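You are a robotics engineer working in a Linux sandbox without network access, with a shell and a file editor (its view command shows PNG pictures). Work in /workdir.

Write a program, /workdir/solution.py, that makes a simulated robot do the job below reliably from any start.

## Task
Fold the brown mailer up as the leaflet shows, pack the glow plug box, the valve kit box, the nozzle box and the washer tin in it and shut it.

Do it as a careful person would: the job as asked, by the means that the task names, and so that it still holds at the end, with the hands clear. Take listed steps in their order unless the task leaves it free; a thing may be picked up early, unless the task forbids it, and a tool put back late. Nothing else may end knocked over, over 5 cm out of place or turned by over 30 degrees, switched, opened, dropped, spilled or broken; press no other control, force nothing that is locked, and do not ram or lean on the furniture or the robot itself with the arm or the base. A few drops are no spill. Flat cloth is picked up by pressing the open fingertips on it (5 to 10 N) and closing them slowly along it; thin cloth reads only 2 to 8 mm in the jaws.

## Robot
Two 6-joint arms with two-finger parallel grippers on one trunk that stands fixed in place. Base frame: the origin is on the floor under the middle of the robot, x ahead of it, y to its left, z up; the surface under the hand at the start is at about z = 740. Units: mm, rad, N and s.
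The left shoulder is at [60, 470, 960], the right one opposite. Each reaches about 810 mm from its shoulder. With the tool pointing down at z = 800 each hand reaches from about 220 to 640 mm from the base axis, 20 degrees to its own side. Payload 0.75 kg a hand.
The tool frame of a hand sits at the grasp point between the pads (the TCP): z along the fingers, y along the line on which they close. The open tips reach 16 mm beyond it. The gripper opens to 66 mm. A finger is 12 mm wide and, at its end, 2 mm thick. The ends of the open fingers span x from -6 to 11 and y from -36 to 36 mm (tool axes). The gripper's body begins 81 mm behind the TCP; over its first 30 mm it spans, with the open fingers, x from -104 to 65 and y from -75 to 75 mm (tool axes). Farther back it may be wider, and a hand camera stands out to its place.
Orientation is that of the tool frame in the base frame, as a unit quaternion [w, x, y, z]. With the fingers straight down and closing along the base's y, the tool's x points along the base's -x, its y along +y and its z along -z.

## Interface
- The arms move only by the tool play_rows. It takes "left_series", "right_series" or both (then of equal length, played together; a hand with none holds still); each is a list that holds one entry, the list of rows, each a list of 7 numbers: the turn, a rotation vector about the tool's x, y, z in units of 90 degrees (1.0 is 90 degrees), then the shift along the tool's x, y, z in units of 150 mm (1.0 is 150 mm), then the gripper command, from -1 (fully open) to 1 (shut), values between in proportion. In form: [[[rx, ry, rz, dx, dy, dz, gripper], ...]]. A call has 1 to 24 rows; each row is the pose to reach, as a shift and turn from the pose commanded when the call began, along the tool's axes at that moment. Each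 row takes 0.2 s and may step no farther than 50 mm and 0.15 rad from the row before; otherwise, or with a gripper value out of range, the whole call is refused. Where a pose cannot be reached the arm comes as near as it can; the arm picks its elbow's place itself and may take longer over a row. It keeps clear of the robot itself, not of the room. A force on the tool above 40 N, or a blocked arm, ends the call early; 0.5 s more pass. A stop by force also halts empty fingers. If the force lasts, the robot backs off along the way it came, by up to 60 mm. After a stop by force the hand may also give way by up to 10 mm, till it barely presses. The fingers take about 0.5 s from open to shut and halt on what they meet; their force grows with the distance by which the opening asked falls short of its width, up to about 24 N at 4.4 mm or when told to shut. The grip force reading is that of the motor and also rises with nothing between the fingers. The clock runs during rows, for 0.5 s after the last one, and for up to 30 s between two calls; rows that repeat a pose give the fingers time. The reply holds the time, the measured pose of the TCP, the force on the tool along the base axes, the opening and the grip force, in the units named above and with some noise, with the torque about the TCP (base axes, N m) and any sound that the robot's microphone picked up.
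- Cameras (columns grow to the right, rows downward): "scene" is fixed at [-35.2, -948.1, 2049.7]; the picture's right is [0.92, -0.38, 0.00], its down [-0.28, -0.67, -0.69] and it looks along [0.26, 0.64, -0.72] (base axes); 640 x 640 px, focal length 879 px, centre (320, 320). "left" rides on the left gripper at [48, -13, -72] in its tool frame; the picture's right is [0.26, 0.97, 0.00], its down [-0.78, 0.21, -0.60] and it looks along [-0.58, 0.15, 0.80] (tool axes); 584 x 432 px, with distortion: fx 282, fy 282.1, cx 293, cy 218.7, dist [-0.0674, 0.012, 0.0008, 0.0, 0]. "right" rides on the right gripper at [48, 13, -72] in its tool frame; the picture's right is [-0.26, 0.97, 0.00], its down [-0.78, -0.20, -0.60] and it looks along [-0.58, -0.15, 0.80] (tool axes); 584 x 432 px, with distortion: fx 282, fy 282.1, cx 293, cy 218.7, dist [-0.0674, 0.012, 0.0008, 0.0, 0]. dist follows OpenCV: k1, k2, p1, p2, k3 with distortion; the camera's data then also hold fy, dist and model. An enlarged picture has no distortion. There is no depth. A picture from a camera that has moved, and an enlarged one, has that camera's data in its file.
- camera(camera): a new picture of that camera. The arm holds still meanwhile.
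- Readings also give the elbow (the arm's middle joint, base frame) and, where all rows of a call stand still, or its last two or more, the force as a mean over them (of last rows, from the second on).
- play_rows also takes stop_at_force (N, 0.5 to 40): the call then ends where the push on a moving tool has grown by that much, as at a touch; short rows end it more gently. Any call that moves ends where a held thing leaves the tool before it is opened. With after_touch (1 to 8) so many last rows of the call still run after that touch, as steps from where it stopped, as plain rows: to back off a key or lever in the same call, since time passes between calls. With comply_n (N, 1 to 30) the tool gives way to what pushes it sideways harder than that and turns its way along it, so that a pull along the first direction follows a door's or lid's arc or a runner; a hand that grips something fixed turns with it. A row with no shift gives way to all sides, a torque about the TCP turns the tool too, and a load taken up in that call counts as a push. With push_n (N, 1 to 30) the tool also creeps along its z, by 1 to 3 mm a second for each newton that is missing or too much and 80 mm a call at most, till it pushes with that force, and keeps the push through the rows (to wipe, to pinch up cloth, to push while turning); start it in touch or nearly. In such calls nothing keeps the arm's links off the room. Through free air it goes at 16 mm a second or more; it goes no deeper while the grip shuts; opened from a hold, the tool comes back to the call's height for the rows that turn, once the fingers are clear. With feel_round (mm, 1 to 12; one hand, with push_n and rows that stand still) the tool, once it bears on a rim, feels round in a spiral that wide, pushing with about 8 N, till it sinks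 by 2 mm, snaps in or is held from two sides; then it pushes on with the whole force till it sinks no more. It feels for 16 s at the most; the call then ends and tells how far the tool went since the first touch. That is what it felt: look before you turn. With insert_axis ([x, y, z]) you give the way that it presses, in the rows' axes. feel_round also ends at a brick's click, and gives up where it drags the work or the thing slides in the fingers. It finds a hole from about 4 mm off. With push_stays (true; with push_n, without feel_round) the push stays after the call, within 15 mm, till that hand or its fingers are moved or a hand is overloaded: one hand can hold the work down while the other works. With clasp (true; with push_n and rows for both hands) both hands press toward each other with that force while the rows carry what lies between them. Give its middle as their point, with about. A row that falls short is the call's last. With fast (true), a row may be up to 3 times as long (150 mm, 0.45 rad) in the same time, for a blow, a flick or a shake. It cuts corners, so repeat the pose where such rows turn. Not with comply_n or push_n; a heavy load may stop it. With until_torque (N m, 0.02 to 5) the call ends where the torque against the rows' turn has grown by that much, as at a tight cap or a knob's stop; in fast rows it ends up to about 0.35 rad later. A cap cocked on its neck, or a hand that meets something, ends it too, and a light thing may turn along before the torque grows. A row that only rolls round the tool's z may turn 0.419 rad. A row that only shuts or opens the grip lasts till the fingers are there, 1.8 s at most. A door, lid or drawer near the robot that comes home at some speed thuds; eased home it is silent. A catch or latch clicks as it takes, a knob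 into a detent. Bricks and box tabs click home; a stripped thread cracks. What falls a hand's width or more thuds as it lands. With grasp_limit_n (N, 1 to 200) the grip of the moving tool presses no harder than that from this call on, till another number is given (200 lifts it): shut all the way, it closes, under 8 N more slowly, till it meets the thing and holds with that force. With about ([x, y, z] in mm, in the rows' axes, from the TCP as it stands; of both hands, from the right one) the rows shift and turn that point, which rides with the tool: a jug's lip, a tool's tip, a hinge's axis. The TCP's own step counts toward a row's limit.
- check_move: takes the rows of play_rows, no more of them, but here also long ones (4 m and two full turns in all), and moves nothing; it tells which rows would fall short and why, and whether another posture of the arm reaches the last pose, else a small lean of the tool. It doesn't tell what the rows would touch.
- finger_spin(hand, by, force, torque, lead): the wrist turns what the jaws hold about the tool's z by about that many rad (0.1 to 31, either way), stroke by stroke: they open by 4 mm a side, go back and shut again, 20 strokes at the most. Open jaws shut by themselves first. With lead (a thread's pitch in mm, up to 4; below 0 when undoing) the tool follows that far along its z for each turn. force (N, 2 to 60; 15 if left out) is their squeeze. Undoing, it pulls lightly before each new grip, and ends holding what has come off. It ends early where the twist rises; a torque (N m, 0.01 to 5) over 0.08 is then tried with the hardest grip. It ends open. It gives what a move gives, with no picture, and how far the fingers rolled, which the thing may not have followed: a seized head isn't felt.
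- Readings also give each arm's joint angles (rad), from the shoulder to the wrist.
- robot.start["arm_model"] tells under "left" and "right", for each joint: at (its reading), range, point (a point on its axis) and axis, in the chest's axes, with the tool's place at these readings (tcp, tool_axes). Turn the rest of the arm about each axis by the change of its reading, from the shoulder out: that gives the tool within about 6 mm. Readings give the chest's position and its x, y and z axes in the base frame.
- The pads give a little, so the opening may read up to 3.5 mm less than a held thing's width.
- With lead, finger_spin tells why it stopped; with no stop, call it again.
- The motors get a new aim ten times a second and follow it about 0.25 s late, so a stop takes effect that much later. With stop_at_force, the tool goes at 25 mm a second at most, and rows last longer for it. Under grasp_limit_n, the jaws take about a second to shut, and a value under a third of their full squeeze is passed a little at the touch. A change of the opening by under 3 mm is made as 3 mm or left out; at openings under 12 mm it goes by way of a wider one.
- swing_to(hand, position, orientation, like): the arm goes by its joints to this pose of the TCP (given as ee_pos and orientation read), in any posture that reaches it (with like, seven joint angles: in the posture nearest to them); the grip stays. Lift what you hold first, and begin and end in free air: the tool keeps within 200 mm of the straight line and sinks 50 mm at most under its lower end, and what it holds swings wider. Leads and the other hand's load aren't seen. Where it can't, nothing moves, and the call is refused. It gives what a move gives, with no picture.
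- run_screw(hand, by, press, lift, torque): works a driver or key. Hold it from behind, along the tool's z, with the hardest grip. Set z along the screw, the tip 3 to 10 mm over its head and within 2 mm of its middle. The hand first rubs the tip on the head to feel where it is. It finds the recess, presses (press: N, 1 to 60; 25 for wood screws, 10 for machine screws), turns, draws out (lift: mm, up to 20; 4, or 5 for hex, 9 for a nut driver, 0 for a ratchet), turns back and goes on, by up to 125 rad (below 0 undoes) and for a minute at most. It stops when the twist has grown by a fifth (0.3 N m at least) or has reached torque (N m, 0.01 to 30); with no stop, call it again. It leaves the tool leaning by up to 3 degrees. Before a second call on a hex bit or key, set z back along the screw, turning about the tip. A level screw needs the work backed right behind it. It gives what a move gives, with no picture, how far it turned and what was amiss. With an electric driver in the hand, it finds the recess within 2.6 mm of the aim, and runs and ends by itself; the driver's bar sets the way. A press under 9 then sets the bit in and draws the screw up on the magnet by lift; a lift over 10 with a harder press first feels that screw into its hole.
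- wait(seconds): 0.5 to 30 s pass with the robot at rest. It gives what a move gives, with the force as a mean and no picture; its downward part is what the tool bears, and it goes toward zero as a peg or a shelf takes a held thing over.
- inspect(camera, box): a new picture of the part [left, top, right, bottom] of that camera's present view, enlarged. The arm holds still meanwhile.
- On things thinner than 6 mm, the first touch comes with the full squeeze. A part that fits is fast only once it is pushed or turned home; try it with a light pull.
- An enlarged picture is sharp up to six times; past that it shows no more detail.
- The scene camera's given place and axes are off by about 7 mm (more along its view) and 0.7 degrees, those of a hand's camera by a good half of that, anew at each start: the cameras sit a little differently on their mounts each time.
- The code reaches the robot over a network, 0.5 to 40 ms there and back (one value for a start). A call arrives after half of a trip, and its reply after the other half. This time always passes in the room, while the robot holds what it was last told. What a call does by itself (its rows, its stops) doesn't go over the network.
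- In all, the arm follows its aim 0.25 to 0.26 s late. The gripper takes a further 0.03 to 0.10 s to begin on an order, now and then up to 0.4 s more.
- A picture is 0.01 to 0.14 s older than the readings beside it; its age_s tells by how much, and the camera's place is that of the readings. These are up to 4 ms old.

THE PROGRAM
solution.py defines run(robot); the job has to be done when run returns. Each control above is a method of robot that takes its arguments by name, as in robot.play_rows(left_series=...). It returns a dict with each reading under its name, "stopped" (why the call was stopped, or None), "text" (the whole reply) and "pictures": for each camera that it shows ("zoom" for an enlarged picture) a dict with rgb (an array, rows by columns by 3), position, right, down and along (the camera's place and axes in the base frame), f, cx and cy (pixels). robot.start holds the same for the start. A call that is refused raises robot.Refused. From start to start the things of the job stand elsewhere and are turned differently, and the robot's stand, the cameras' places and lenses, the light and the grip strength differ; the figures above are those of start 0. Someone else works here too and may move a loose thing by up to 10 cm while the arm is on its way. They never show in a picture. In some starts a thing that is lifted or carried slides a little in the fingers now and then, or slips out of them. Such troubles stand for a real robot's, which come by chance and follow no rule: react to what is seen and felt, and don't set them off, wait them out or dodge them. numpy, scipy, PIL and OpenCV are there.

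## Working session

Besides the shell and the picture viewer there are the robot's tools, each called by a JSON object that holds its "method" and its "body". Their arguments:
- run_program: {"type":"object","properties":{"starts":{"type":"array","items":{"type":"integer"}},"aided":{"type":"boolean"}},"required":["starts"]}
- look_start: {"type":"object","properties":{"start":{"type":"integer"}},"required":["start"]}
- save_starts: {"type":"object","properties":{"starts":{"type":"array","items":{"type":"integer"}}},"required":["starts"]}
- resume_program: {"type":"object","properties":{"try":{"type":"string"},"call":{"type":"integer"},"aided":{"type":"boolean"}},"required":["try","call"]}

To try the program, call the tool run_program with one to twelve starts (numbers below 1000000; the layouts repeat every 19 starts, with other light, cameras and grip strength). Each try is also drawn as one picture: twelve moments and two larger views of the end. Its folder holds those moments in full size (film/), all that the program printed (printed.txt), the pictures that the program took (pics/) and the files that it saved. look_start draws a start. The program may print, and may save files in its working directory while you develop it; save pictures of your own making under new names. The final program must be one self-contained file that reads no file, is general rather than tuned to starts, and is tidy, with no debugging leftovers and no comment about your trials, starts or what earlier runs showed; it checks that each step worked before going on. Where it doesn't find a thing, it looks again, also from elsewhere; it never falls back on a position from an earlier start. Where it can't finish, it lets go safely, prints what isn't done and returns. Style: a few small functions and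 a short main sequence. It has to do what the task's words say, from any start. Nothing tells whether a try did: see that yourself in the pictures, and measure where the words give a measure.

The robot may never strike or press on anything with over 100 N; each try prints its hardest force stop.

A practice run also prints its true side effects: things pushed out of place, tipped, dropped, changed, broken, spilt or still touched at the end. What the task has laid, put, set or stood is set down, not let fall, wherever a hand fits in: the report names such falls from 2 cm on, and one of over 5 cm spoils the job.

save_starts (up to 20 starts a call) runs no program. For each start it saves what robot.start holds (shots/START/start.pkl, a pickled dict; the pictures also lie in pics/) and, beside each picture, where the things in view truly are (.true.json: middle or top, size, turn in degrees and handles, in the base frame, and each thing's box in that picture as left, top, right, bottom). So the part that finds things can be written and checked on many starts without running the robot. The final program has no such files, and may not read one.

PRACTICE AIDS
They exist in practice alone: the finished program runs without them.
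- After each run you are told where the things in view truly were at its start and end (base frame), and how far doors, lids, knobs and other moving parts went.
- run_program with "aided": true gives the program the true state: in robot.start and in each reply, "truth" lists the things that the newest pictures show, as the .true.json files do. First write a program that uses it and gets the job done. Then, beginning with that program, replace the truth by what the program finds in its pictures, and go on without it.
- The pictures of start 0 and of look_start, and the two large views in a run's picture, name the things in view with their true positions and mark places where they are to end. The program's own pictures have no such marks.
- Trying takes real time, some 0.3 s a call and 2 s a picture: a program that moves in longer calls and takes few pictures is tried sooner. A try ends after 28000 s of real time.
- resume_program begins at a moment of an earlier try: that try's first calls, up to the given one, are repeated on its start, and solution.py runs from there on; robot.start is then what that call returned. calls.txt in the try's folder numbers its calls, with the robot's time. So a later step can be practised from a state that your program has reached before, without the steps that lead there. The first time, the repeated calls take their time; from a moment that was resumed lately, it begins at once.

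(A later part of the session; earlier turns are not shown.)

```bash
cd /workdir/dev; ls -la; cat mk.sh fk.sh lg.sh; wc -l *.py
```

```text
total 532
drwxr-xr-x  5 agent agent  4096 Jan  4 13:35 .
drwxr-xr-x 11 agent agent  4096 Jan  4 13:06 ..
-rw-r--r--  1 agent agent  2082 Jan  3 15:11 S0.pkl
-rw-r--r--  1 agent agent  1379 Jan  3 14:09 a2.py
-rw-r--r--  1 agent agent  1283 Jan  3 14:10 a3.py
-rw-r--r--  1 agent agent  1473 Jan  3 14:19 a4.py
-rw-r--r--  1 agent agent  1872 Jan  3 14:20 a5.py
-rw-r--r--  1 agent agent  1596 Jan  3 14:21 a6.py
drwxr-xr-x  2 agent agent  4096 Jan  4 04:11 bak10
drwxr-xr-x  2 agent agent  4096 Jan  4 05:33 bak11
drwxr-xr-x  2 agent agent  4096 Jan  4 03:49 bak9
-rw-r--r--  1 agent agent  9178 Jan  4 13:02 base.py
-rw-r--r--  1 agent agent 10130 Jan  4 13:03 dbg.py
-rw-r--r--  1 agent agent  3083 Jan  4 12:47 e1.py
-rw-r--r--  1 agent agent  1332 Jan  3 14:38 e10.py
-rw-r--r--  1 agent agent  1266 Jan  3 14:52 e11.py
-rw-r--r--  1 agent agent  2374 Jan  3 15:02 e12.py
-rw-r--r--  1 agent agent  1045 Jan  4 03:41 e13.py
-rw-r--r--  1 agent agent  2676 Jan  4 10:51 e2.py
-rw-r--r--  1 agent agent  2575 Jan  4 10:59 e3.py
-rw-r--r--  1 agent agent  1884 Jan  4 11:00 e4.py
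-rw-r--r--  1 agent agent  1323 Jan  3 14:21 e5.py
-rw-r--r--  1 agent agent  1447 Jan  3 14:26 e6.py
-rw-r--r--  1 agent agent  1612 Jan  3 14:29 e7.py
-rw-r--r--  1 agent agent  1444 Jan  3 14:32 e8.py
-rw-r--r--  1 agent agent  1812 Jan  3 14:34 e9.py
-rw-r--r--  1 agent agent  2436 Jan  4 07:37 e_.py
-rw-r--r--  1 agent agent  4630 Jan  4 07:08 fake.py
-rwxr-xr-x  1 agent agent   150 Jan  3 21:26 fk.sh
-rw-r--r--  1 agent agent 16615 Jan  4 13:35 fold.py
-rw-r--r--  1 agent agent  3514 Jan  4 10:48 items.py
-rw-r--r--  1 agent agent  9308 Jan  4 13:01 job.py
-rw-r--r--  1 agent agent  1341 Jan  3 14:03 kin0.py
-rwxr-xr-x  1 agent agent   107 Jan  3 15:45 l2.sh
-rwxr-xr-x  1 agent agent   203 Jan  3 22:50 l3.sh
-rw-r--r--  1 agent agent   228 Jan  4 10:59 layouts.txt
-rwxr-xr-x  1 agent agent   260 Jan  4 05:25 lg.sh
-rw-r--r--  1 agent agent  5022 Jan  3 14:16 lib0.py
-rw-r--r--  1 agent agent  4295 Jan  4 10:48 lid.py
-rw-r--r--  1 agent agent   627 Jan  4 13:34 lv.py
-rw-r--r--  1 agent agent   555 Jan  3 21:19 m1.py
-rw-r--r--  1 agent agent   784 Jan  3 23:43 m10.py
-rw-r--r--  1 agent agent   803 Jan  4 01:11 m11.py
-rw-r--r--  1 agent agent    93 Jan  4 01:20 m12.py
-rw-r--r--  1 agent agent   226 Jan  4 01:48 m13.py
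-rw-r--r--  1 agent agent   281 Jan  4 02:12 m14.py
-rw-r--r--  1 agent agent  1183 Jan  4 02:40 m15.py
-rw-r--r--  1 agent agent   282 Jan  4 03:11 m16.py
-rw-r--r--  1 agent agent   373 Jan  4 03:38 m17.py
-rw-r--r--  1 agent agent  1399 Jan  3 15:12 m2.py
-rw-r--r--  1 agent agent   212 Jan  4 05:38 m20.py
-rw-r--r--  1 agent agent   279 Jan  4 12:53 m21.py
-rw-r--r--  1 agent agent   139 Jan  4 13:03 m22.py
-rw-r--r--  1 agent agent   236 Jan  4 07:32 m23.py
-rw-r--r--  1 agent agent    86 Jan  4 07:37 m24.py
-rw-r--r--  1 agent agent   153 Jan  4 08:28 m25.py
-rw-r--r--  1 agent agent   504 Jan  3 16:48 m3.py
-rw-r--r--  1 agent agent   917 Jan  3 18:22 m4.py
-rw-r--r--  1 agent agent  1018 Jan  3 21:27 m5.py
-rw-r--r--  1 agent agent   209 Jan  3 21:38 m6.py
-rw-r--r--  1 agent agent   736 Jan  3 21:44 m7.py
-rw-r--r--  1 agent agent   879 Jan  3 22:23 m8.py
-rw-r--r--  1 agent agent   856 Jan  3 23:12 m9.py
-rw-r--r--  1 agent agent  1840 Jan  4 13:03 main.py
-rw-r--r--  1 agent agent   977 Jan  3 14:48 maps.py
-rw-r--r--  1 agent agent  1361 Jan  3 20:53 maps2.py
-rwxr-xr-x  1 agent agent   579 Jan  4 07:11 mk.sh
-rw-r--r--  1 agent agent  1153 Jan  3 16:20 mont.py
-rw-r--r--  1 agent agent  1502 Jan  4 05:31 off.py
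-rw-r--r--  1 agent agent 11853 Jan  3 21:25 old_fold.py
-rw-r--r--  1 agent agent   710 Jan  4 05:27 ov.py
-rw-r--r--  1 agent agent  7085 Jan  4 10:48 pack.py
-rw-r--r--  1 agent agent  6102 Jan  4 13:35 place.py
-rw-r--r--  1 agent agent  7435 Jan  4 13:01 plan.py
-rw-r--r--  1 agent agent   693 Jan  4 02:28 pm.py
-rw-r--r--  1 agent agent  1249 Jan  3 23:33 reh.py
-rw-r--r--  1 agent agent  1368 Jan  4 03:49 s1.py
-rw-r--r--  1 agent agent  1133 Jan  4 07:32 s10.py
-rw-r--r--  1 agent agent   307 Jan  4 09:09 s11.py
-rw-r--r--  1 agent agent   633 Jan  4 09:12 s12.py
-rw-r--r--  1 agent agent   780 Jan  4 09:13 s13.py
-rw-r--r--  1 agent agent   549 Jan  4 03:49 s2.py
-rw-r--r--  1 agent agent  1811 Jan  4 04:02 s3.py
-rw-r--r--  1 agent agent   474 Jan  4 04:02 s4.py
-rw-r--r--  1 agent agent   506 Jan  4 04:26 s5.py
-rw-r--r--  1 agent agent  1702 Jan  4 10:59 s6.py
-rw-r--r--  1 agent agent   433 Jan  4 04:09 s7.py
-rw-r--r--  1 agent agent   311 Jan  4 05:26 s8.py
-rw-r--r--  1 agent agent   730 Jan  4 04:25 s9.py
-rw-r--r--  1 agent agent 14993 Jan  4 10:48 see.py
-rw-r--r--  1 agent agent  5316 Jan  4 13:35 sides.py
-rw-r--r--  1 agent agent    99 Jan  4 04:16 sub.py
-rw-r--r--  1 agent agent   747 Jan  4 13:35 sw.py
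-rw-r--r--  1 agent agent   485 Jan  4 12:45 t1.py
-rw-r--r--  1 agent agent  1204 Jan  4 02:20 t10.py
-rw-r--r--  1 agent agent   470 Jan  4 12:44 t2.py
-rw-r--r--  1 agent agent  1360 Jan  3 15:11 t3.py
-rw-r--r--  1 agent agent  2162 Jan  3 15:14 t4.py
-rw-r--r--  1 agent agent   478 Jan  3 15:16 t5.py
-rw-r--r--  1 agent agent  1919 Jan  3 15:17 t6.py
-rw-r--r--  1 agent agent   513 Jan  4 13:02 t62.py
-rw-r--r--  1 agent agent   678 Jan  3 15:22 t7.py
-rw-r--r--  1 agent agent   170 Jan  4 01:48 t8.py
-rw-r--r--  1 agent agent   792 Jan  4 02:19 t9.py
-rw-r--r--  1 agent agent  1667 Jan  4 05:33 v1.py
-rw-r--r--  1 agent agent  1067 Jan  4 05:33 v2.py
-rw-r--r--  1 agent agent   788 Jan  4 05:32 v3.py
-rw-r--r--  1 agent agent   553 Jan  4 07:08 v4.py
-rw-r--r--  1 agent agent   508 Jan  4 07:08 v5.py
-rw-r--r--  1 agent agent  4480 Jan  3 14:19 vis0.py
#!/bin/bash
# mk.sh main.py [run mark]...
cd /workdir/dev; cat base.py see.py job.py plan.py fold.py sides.py items.py pack.py lid.py place.py main.py dbg.py $1 > /workdir/solution.py; shift
[ -n "$1" ] && echo "STATES = []" >> /workdir/solution.py
while [ -n "$1" ]; do d=$(ls -d /workdir/runs/$1* | head -1); python3 -c "
import json; s=json.load(open('$d/mark_$2.json')); s['id']='$1 $2'; open('/workdir/solution.py','a').write('\nSTATES.append(%r)\n'%s); print('$(basename $d)', s['n'])"; shift 2; done
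python3 -m py_compile /workdir/solution.py; rm -rf /workdir/__pycache__
#!/bin/bash
cd /workdir/dev; python3 fake.py ${1:-0}; sed -E 's/ +/ /g; s/\[ /[/g' /tmp/fk/log.txt | grep -Ev "^(\{|look|go|cal)" | cut -c1-${2:-260}
#!/bin/bash
# lg.sh run_start width [from-pattern]
d=$(ls -d /workdir/runs/${1:-*} | tail -1); sed -E 's/ +/ /g; s/\[ /[/g; s/\.0([ ,)])/\1/g; s/\. / /g; s/([0-9]\.[0-9]{2})[0-9]+/\1/g; s/\[Failed\(.*//' $d/log.txt | sed -n "/${3:-.}/,\$p" | cut -c1-${2:-150}
    24 a2.py
    27 a3.py
    24 a4.py
    29 a5.py
    27 a6.py
   196 base.py
   136 dbg.py
    46 e1.py
    20 e10.py
    21 e11.py
    39 e12.py
    18 e13.py
    37 e2.py
    51 e3.py
    43 e4.py
    17 e5.py
    24 e6.py
    27 e7.py
    25 e8.py
    31 e9.py
    28 e_.py
    56 fake.py
   290 fold.py
    59 items.py
   198 job.py
    26 kin0.py
    88 lib0.py
    92 lid.py
    11 lv.py
     9 m1.py
    11 m10.py
    10 m11.py
     3 m12.py
     4 m13.py
     4 m14.py
    19 m15.py
     8 m16.py
     6 m17.py
    20 m2.py
     6 m20.py
     4 m21.py
     5 m22.py
     5 m23.py
     3 m24.py
     4 m25.py
     9 m3.py
    12 m4.py
    14 m5.py
     4 m6.py
     8 m7.py
    11 m8.py
    12 m9.py
    44 main.py
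    15 maps.py
    18 maps2.py
    17 mont.py
    22 off.py
   225 old_fold.py
     8 ov.py
   146 pack.py
   126 place.py
   135 plan.py
     7 pm.py
    28 reh.py
    18 s1.py
    16 s10.py
     4 s11.py
     9 s12.py
    11 s13.py
     8 s2.py
    16 s3.py
     6 s4.py
     5 s5.py
    25 s6.py
     5 s7.py
     3 s8.py
    12 s9.py
   275 see.py
   109 sides.py
     2 sub.py
    10 sw.py
     7 t1.py
    18 t10.py
    11 t2.py
    18 t3.py
    30 t4.py
     6 t5.py
    30 t6.py
    11 t62.py
    12 t7.py
     3 t8.py
     9 t9.py
    22 v1.py
    15 v2.py
    12 v3.py
     7 v4.py
    10 v5.py
    67 vis0.py
  3514 total
```

```bash
cd /workdir/dev; cat base.py job.py
```

```text
import re
from contextlib import suppress
from copy import copy
from itertools import product

import cv2
import numpy as np
from scipy import ndimage
from scipy.optimize import least_squares
from scipy.spatial.distance import cdist
from scipy.spatial.transform import Rotation, Slerp

TABLE, BOARD = 740.0, 752.0
TIP = np.array([3.0, 0.0, 15.5])
UP = np.array([0.0, 0.0, 1.0])
REST = np.array([300.0, 440.0, 1020.0])
FINGER = np.array([[x, y, z] for z, xs, ys in ((0, (-6, 6), (0, 2.5)), (-70, (-28, 28), (0, 26))) for x in xs for y in ys], float)
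DOWN = np.diag([-1.0, 1.0, -1.0])
GIVE = np.array([10.0, 3.35, 3.0, 15.0, 12.0, 70.0]) * 1e-3


class Failed(Exception):
    """A step that could not be done."""


def vec(*a):
    return np.array(a, float)


def turn(v):
    return Rotation.from_rotvec(v).as_matrix()


def rotvec(R):
    return Rotation.from_matrix(R).as_rotvec()


def Rz(deg):
    c, s = np.cos(np.radians(deg)), np.sin(np.radians(deg))
    return np.array([[c, -s, 0], [s, c, 0], [0, 0, 1]])


def Rx(deg):
    return Rz(deg)[[2, 0, 1]][:, [2, 0, 1]]


def Ry(deg):
    return Rz(deg)[[1, 2, 0]][:, [1, 2, 0]]


def cross(a, b):
    return a[..., [1, 2, 0]] * b[..., [2, 0, 1]] - a[..., [2, 0, 1]] * b[..., [1, 2, 0]]


class Arm:
    """One arm. Poses are those of the point between the fingertips, corrected by the joints' zero errors."""

    def __init__(self, name, start):
        model, six = start["arm_model"][name], [0, 1, 3, 4, 5, 6]
        chest = vec(*start["chest position"])
        self.name, self.side = name, 1 if name == "left" else -1
        self.q0, self.limits = np.array(model["at"])[six], np.array(model["range"])[six]
        self.points, axes = np.array(model["point"])[six] + chest, np.array(model["axis"], float)[six]
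        self.axes = axes / np.linalg.norm(axes, axis=1)[:, None]
        self.R0 = Rotation.from_matrix(np.array(model["tool_axes"]).T).as_matrix()
        self.p0 = np.array(model["tcp"]) + chest + self.R0 @ TIP
        self.zero, self.offset, self.taken_from = np.zeros(6), np.zeros(3), ()
        tip, _, _, (_, shoulder, elbow, _, wrist, _) = self.chain(np.zeros(6))
        upper = elbow - shoulder
        self.wrist, self.links = tip - wrist, (np.linalg.norm(upper), np.linalg.norm(wrist - elbow), np.arctan2(upper[0], upper[2]))
        self.read(start)
        self.resync()
        view = View(start["pictures"][name])
        self.mount = self.lens = (self.R0.T @ (view.p - self.p0), self.R0.T @ view.R)

    def read(self, reply):
        R = Rotation.from_quat(np.roll(reply[self.name + "_orientation"], -1)).as_matrix()
        self.reply, self.tcp, self.opening = reply, (vec(*reply[self.name + "_ee_pos"]), R), reply[self.name + "_opening"]
        self.force = vec(*reply.get(self.name + "_mean force", reply[self.name + "_wrist_force"]))
        self.raw = self.solve(self.tcp[0] + R @ TIP + self.offset, R, np.delete(reply[self.name + "_joint angles"], 2))[0]

    def resync(self):
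        self.aim, self.load, self.gap, self.lean = self.q, np.zeros(3), self.opening, np.zeros(6)
        self.cmd = self.order(self.aim, self.load)

    @property
    def q(self):
        return self.raw + self.zero

    @property
    def pose(self):
        return self.chain(self.q)[:2]

    def chain(self, q):
        """Tip position, tool axes, joint axes and joint points."""
        R, t, axes, points = np.eye(3), np.zeros(3), [], []
        for E, axis, point in zip(turn(self.axes * (q - self.q0)[:, None]), self.axes, self.points):
            axes.append(R @ axis)
            points.append(R @ point + t)
            t, R = t + R @ (point - E @ point), R @ E
        return R @ self.p0 + t + self.offset, R @ self.R0, np.array(axes), np.array(points) + self.offset

    def eye(self, q):
        """Place and axes of the hand's camera."""
        p, R = self.chain(q)[:2]
        return p + R @ self.lens[0], R @ self.lens[1]

    def solve(self, p, R, q=None):
        """Joint angles for a pose or for many, with the wrist bent as in q, and the least room (rad) that they leave."""
        (x, y, z), (upper, fore, crook) = (p - R @ self.wrist - self.points[1] - self.offset).T, self.links
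        bend, s = (x * x + y * y + z * z - upper ** 2 - fore ** 2) / (2 * upper * fore), 1 if q is None or q[4] >= 0 else -1
        bearing, elbow = np.arctan2(y, x), np.arccos(np.clip(bend, -1, 1))
        rise = np.arctan2(np.hypot(x, y), z) - np.arctan2(fore * np.sin(elbow), upper + fore * np.cos(elbow))
        M = (turn(np.multiply.outer(-rise - elbow, (0, 1, 0))) @ turn(np.multiply.outer(-bearing, UP)) @ R).T
        q = vec(-self.side * bearing, rise - crook, elbow + crook, -self.side * np.arctan2(s * M[2, 1], s * M[2, 0]),
                s * np.arccos(np.clip(M[2, 2], -1, 1)), -self.side * np.arctan2(s * M[1, 2], -s * M[0, 2])).T
        low, high = self.limits.T + self.zero
        return q, np.minimum(np.minimum(q - low, high - q).min(-1), elbow - 0.2 + np.minimum(0, 1 - bend))

    def order(self, q, load):
        """The TCP pose to command so that the sagging, sticking joints end at q and press with load."""
        p, R, axes, points = self.chain(q)
        weight = lambda at, kg: -9.81e-3 * kg * cross(axes, at - points)[:, 2]
        torque = (weight((points[1] + points[2]) / 2, 0.8) * vec(0, 1, 0, 0, 0, 0)
                  + weight((points[2] + points[4]) / 2, 0.75) * vec(0, 1, 1, 0, 0, 0)
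                  + weight(p - R @ vec(13, 0, 130), 0.9) - cross(axes, p - points) @ load / 1000)
        sag = GIVE * torque + vec(0, -0.0037, 0, 0, -0.001, 0)
        friction = vec(4.6, 3 + 1.25 * abs(torque[1]), 7.6, 2, 2, 5) * 1e-3
        p, R = self.chain(q - self.zero - sag + friction * self.lean)[:2]
        return p - R @ TIP - self.offset, R


class Rig:
    """Both arms and the calls that move them."""

    def __init__(self, robot):
        self.robot, self.heard = robot, ""
        self.left, self.right = self.arms = [Arm(name, robot.start) for name in ("left", "right")]

    def take(self, reply):
        for arm in self.arms:
            arm.read(reply)
        self.heard += reply["text"]
        return reply

    def trace(self, arm, ways, step, q=None):
        """Joint angles, opening and load for each row along waypoints (position, axes, opening, load)."""
        q = arm.aim if q is None else q
        (p, R), gap, load, rows = arm.chain(q)[:2], arm.gap, arm.load, []
        for way in ways:
            p1, R1, gap1, load1 = [b if a is None else a for a, b in zip((*way, *[None] * 4), (p, R, gap, load))]
            d = rotvec(R.T @ R1)
            n = int(max(1, np.ceil(np.linalg.norm(p1 - p) / step), np.ceil(np.linalg.norm(d) / min(0.11, step / 90)),
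                        np.ceil(np.linalg.norm(load1 - load) / 8)))
            for f in np.arange(1, n + 1) / n:
                before, (q, room) = q, arm.solve(p + (p1 - p) * f, R @ turn(d * f), q)
                if room < 0.03 or np.abs(q - before).max() > 0.8:
                    raise Failed(f"the {arm.name} hand cannot reach {np.round(p1)}")
                rows.append((q, gap + (gap1 - gap) * f, load + (load1 - load) * f))
            p, R, gap, load = p1, R1, gap1, load1
        return rows

    def play(self, arm, rows, **options):
        """Runs rows of joint angles, opening and load."""
        while rows:
            (p0, R0), out, orders = arm.cmd, [], []
            for q, arm.gap, arm.load in rows[:24]:
                arm.lean, arm.aim = np.clip(arm.lean + (q - arm.aim) / 0.002, -1, 1), q
                p, R = arm.cmd = arm.order(q, arm.load)
                orders.append((q, arm.gap, arm.load, arm.cmd))
                out.append(np.r_[rotvec(R0.T @ R) / (np.pi / 2), R0.T @ (p - p0) / 150, np.clip(1 - arm.gap / 33, -1, 1)].tolist())
            reply = self.take(self.robot.play_rows(**{arm.name + "_series": [out]}, **options))
            let_slip = re.search(r"row (\d+).*left the tool", reply["stopped"] or "")
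            if let_slip:
                self.swing(arm, rows[int(let_slip[1]) - 1][0])
            elif reply["stopped"]:
                arm.resync()
                raise Failed(f"the {arm.name} hand was {reply['stopped']}")
            elif short := re.search(r"out of reach.*?row (\d+)", reply["text"]):
                arm.aim, arm.gap, arm.load, arm.cmd = orders[int(short[1]) - 1]
                raise Failed(f"the {arm.name} hand fell short")
            rows = rows[int(let_slip[1]) - 1 if let_slip else 24:]

    def move(self, arm, *ways, step=30, rest=0, **options):
        rows = self.trace(arm, ways, step)
        self.play(arm, rows + rows[-1:] * rest, **options)

    def wait(self, seconds):
        self.take(self.robot.wait(seconds=seconds))

    def swing(self, arm, q):
        """Goes straight to joint angles. Unlike rows, this sets the commanded pose outright."""
        arm.lean, arm.aim, arm.load = np.sign(q - arm.q), q, np.zeros(3)
        p, R = arm.cmd = arm.order(q, arm.load)
        self.take(self.robot.swing_to(hand=arm.name, position=p.tolist(), like=np.insert(q, 2, 0).tolist(),
                                      orientation=np.roll(Rotation.from_matrix(R).as_quat(), 1).tolist()))


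def hand(lean=0.0, toward=0.0, spin=0.0):
    """Tool axes: the body leans toward a bearing and, unleaned, the camera's side faces the bearing spin."""
    return turn(Rz(toward) @ vec(0, np.radians(lean), 0)) @ Rz(spin + 180) @ DOWN


class Job(Rig):
    """The robot with what it knows of the mailer, the table and the things still to be packed."""

    real = True

    def __init__(self, robot):
        super().__init__(robot)
        self.mailer, self.bench, self.arm, self.locked, self.costs = None, None, self.left, [], []
        self.things, self.vacated, self.held = [Thing(*row) for row in THINGS], [], None

    def picture(self, arm):
        view = View(self.robot.camera(camera=arm.name)["pictures"][arm.name])
        R = view.R @ arm.mount[1].T
        arm.raw = arm.solve(view.p - R @ arm.mount[0] + arm.offset, R, arm.raw)[0]
        view.p, view.R = arm.eye(arm.q)
        view.hide_fingers(*arm.pose, arm.opening, *arm.taken_from[2:])
        return view

    def station(self, arm, target, R, distance):
        """The tip's place from which the camera has the target a little above the middle of its picture."""
        return target - R @ (arm.mount[0] + distance * arm.mount[1] @ vec(0, -0.17, 0.985))


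class Rehearsal(Job):
    """A copy of the job in which the arms move in thought alone."""

    real = False

    def __init__(self, job, mailer):
        vars(self).update(vars(job), arms=[copy(arm) for arm in job.arms], mailer=mailer.bent({}), locked=list(job.locked), costs=[0],
                          things=[copy(thing) for thing in job.things], vacated=list(job.vacated))
        self.arm, self.left, self.right = self.arms[0], *self.arms

    def play(self, arm, rows, **options):
        arm.aim, arm.gap, arm.load = rows[-1]
        arm.raw, arm.opening, self.heard = arm.aim - arm.zero, max(arm.gap, 2), "click"

    def swing(self, arm, q):
        self.play(arm, [(q, 66, np.zeros(3))])

    def wait(self, seconds):
        pass


def park(job, arm):
    q = arm.solve(REST * (1, arm.side, 1), hand(0, 0, 180))[0]
    if np.abs(q - arm.aim).max() > 0.02:
        if job.bench:
            go(job, arm, q)
        job.swing(arm, q)


def make_room(job, arm):
    park(job, job.right if arm is job.left else job.left)


def find_mailer(job):
    for arm in job.arms:
        park(job, arm)
    for _ in range(3):
        view = View(job.robot.camera(camera="scene")["pictures"]["scene"])
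        rough = search(view, Mailer(None, None), (420, 100), 400, np.arange(-180, 180, 4.0))
        mailer, quality = fit(view, rough, {}, (8, 5, 3, 2), (30, 30, 0.1, 0.012, 0.012, 0.1))
        if quality > 0.2:
            job.mailer = Mailer(mailer.p, Rz(mailer.bearing))
            return
    raise Failed("the flat mailer was not found")


def solve_zeros(arm, sights, first):
    """Fits the joints' zero errors and the mailer's place to the sights."""
    def model(x):
        return Mailer(first.p + vec(*x[6:8], 0) * 50, Rz(x[8] * 10) @ first.R, first.angles)

    def misses(x):
        mailer, out = model(x), [x]
        for raw, p, R in sights:
            p1, R1 = arm.eye(raw + x[:6] * 0.05)
            out += [(p1 + R1 @ p - mailer.at(50, 0)) / 0.8, rotvec(R1 @ R @ mailer.R.T) / 0.004]
        return np.concatenate(out)

    x = least_squares(misses, np.zeros(9), loss="soft_l1", f_scale=2).x
    arm.zero = x[:6] * 0.05
    return model(x), np.abs(misses(x)[9:]).max()


def outlooks(job, arm, count):
    """Joint angles from which the hand's camera sees the blank, as unlike each other as they can be."""
    found, target = [], job.mailer.at(50, 0)
    for lean, toward, spin, distance in product((0, 20, 38), range(0, 360, 45), range(0, 360, 20), (290, 380)):
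        R = hand(lean, toward, spin)
        p = job.station(arm, target, R, distance)
        (q, room), body = arm.solve(p, R), p + BODY @ R.T
        if room > 0.15 and q[4] > 0.3 and p[2] > TABLE + 125 and 230 < body[:, 0].min() and body[:, 0].max() < target[0] + 170:
            found.append((q, distance))
    chosen = []
    while found and len(chosen) < count:
        chosen.append(max(found, key=lambda f: min([np.linalg.norm(f[0] - q) for q in chosen or [arm.q]]) / f[1])[0])
    return sorted(chosen, key=lambda q: q[5])


def calibrate(job, arm):
    """Learns the arm's errors from pictures of the flat blank taken in several postures."""
    sights, views = [], []
    for q in outlooks(job, arm, 7):
        job.swing(arm, q)
        view = job.picture(arm)
        views.append((view, arm.raw))
        rough = search(view, job.mailer, job.mailer.p, 140, job.mailer.bearing + np.arange(-12, 13, 1.5))
        for reaches in ((24, 16, 10, 6, 4, 3, 2), (40, 30, 24, 16, 10, 6, 4, 3, 2)):
            seen, quality = fit(view, rough, {}, reaches, (20, 20, 15, 0.06, 0.06, 0.06))
            overlay(view, seen, '%03d' % job.robot.n)
            if quality > QMIN[0]:
                sights.append((arm.raw, view.R.T @ (seen.at(50, 0) - view.p), view.R.T @ seen.R))
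                if len(sights) > 2:
                    fit_lens(arm, [v.picture for v, _ in views])
                job.mailer, worst = solve_zeros(arm, sights, job.mailer)
                log('cal', round(quality, 2), job.mailer.p, round(job.mailer.bearing, 1), round(worst, 1), arm.zero*1000)
                break
        else: log('miss', round(quality, 2))
    arm.aim = arm.q
    park(job, arm); log('lens', arm.lens[0] - arm.mount[0])
    if arm.lens is arm.mount or len(sights) < 3 or worst > 12:
        raise Failed(f"the {arm.name} hand's camera could not make out the flat mailer")
    for view, raw in views:
        view.p, view.R = arm.eye(raw + arm.zero)
    return [view for view, _ in views]


def off_stand(P):
    return np.maximum(P[..., 0] - 190, np.minimum(P[..., 2] - TABLE - 120, P[..., 0] - 110))


class Bench:
    """A map of the table round the flat blank: its near edge, how far each spot is from other things, and how high these may be."""

    def __init__(self, views, mailer):
        self.corner, seen, green, wood = mailer.p[:2] - 500, 1e-3, 0, 0
        for view in views:
            uv, middle = view.chart(mailer.p, 500, 4), view.chart(mailer.p, 50, 4)
            card = np.median(sample(view.rgb, middle)[sample(view.free, middle) > 0.99], 0)
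            (r, g, b), free = np.log(sample(view.rgb, uv) / card + 1e-3).transpose(2, 0, 1), sample(view.free, uv) > 0.99
            seen = seen + free
            green = green + (free & (np.abs(g - r - 0.45) < 0.2) & (np.abs(b - g) < 0.15) & (g > -1.2))
            wood = wood + (free & (np.abs(g - r) < 0.12) & (np.abs(b - g) < 0.13) & (np.abs(g + 0.3) < 0.45))
        blank, green = np.zeros(seen.shape, "u1"), ndimage.binary_opening(green / seen > 0.5)
        for _, _, _, outline in PANELS.values():
            cv2.fillConvexPoly(blank, np.round([(mailer.at(*p)[:2] - self.corner)[::-1] / 4 for p in outline]).astype("i4"), 1)
        near = ndimage.distance_transform_edt(1 - blank)
        bare = largest(ndimage.binary_fill_holes(ndimage.binary_closing(green | (blank > 0), iterations=3)))
        spots = np.argwhere(bare & green) * 4 + self.corner
        self.inward = min((Rz(a)[:2, 0] for a in np.arange(-40, 40, 0.5)), key=lambda n: np.ptp(np.percentile(spots @ n, [0.3, 4])))
        self.edge = np.percentile(spots @ self.inward, 0.3)
        depth = self.support(np.indices(bare.shape).transpose(1, 2, 0) * 4 + self.corner)
        things = ndimage.binary_opening(~bare & (depth > 8), iterations=2)
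        self.clear = 4 * (ndimage.distance_transform_edt(~things) - ndimage.distance_transform_edt(things))
        self.board = largest(ndimage.binary_opening(things & (wood / seen > 0.5) & (near < 40) & (depth < 300), iterations=2))
        self.height = np.where(ndimage.distance_transform_edt(~self.board) < 25, np.clip(-1.5 * self.clear, 12, 34), np.clip(25 - 1.3 * self.clear, 42, 110))

    def support(self, P):
        """How far in from the table's near edge points lie."""
        return P[..., :2] @ self.inward - self.edge

    def read(self, grid, P):
        i = np.round((P[..., :2] - self.corner) / 4).astype(int).clip(0, len(grid) - 1)
        return grid[i[..., 0], i[..., 1]]

    def level(self, p):
        """Notes that nothing higher than the board lies round a place."""
        near = np.linalg.norm(np.indices(self.height.shape).transpose(1, 2, 0) * 4 + self.corner - p[:2], axis=2) < 110
        self.height[near] = 12

    def aside(self, P):
        """How far points lie from the things on the table and the robot's stand."""
        return np.minimum(off_stand(P), np.maximum(self.read(self.clear, P), P[..., 2] - TABLE - self.read(self.height, P)))

    def headroom(self, P):
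        return np.minimum(P[..., 2] - TABLE, self.aside(P))


def get_ready(job):
    """Finds the blank, learns both arms' errors and maps the table."""
    find_mailer(job)
    views, place = calibrate(job, job.right), job.mailer.p
    more = calibrate(job, job.left)
    if np.linalg.norm(job.mailer.p - place) > 55:
        raise Failed("the two hands do not see the mailer in the same place")
    job.right.offset = job.mailer.p - place; log('offset', job.right.offset)
    for view in views:
        view.p = view.p + job.right.offset
    job.bench = Bench(views + more, job.mailer)
```

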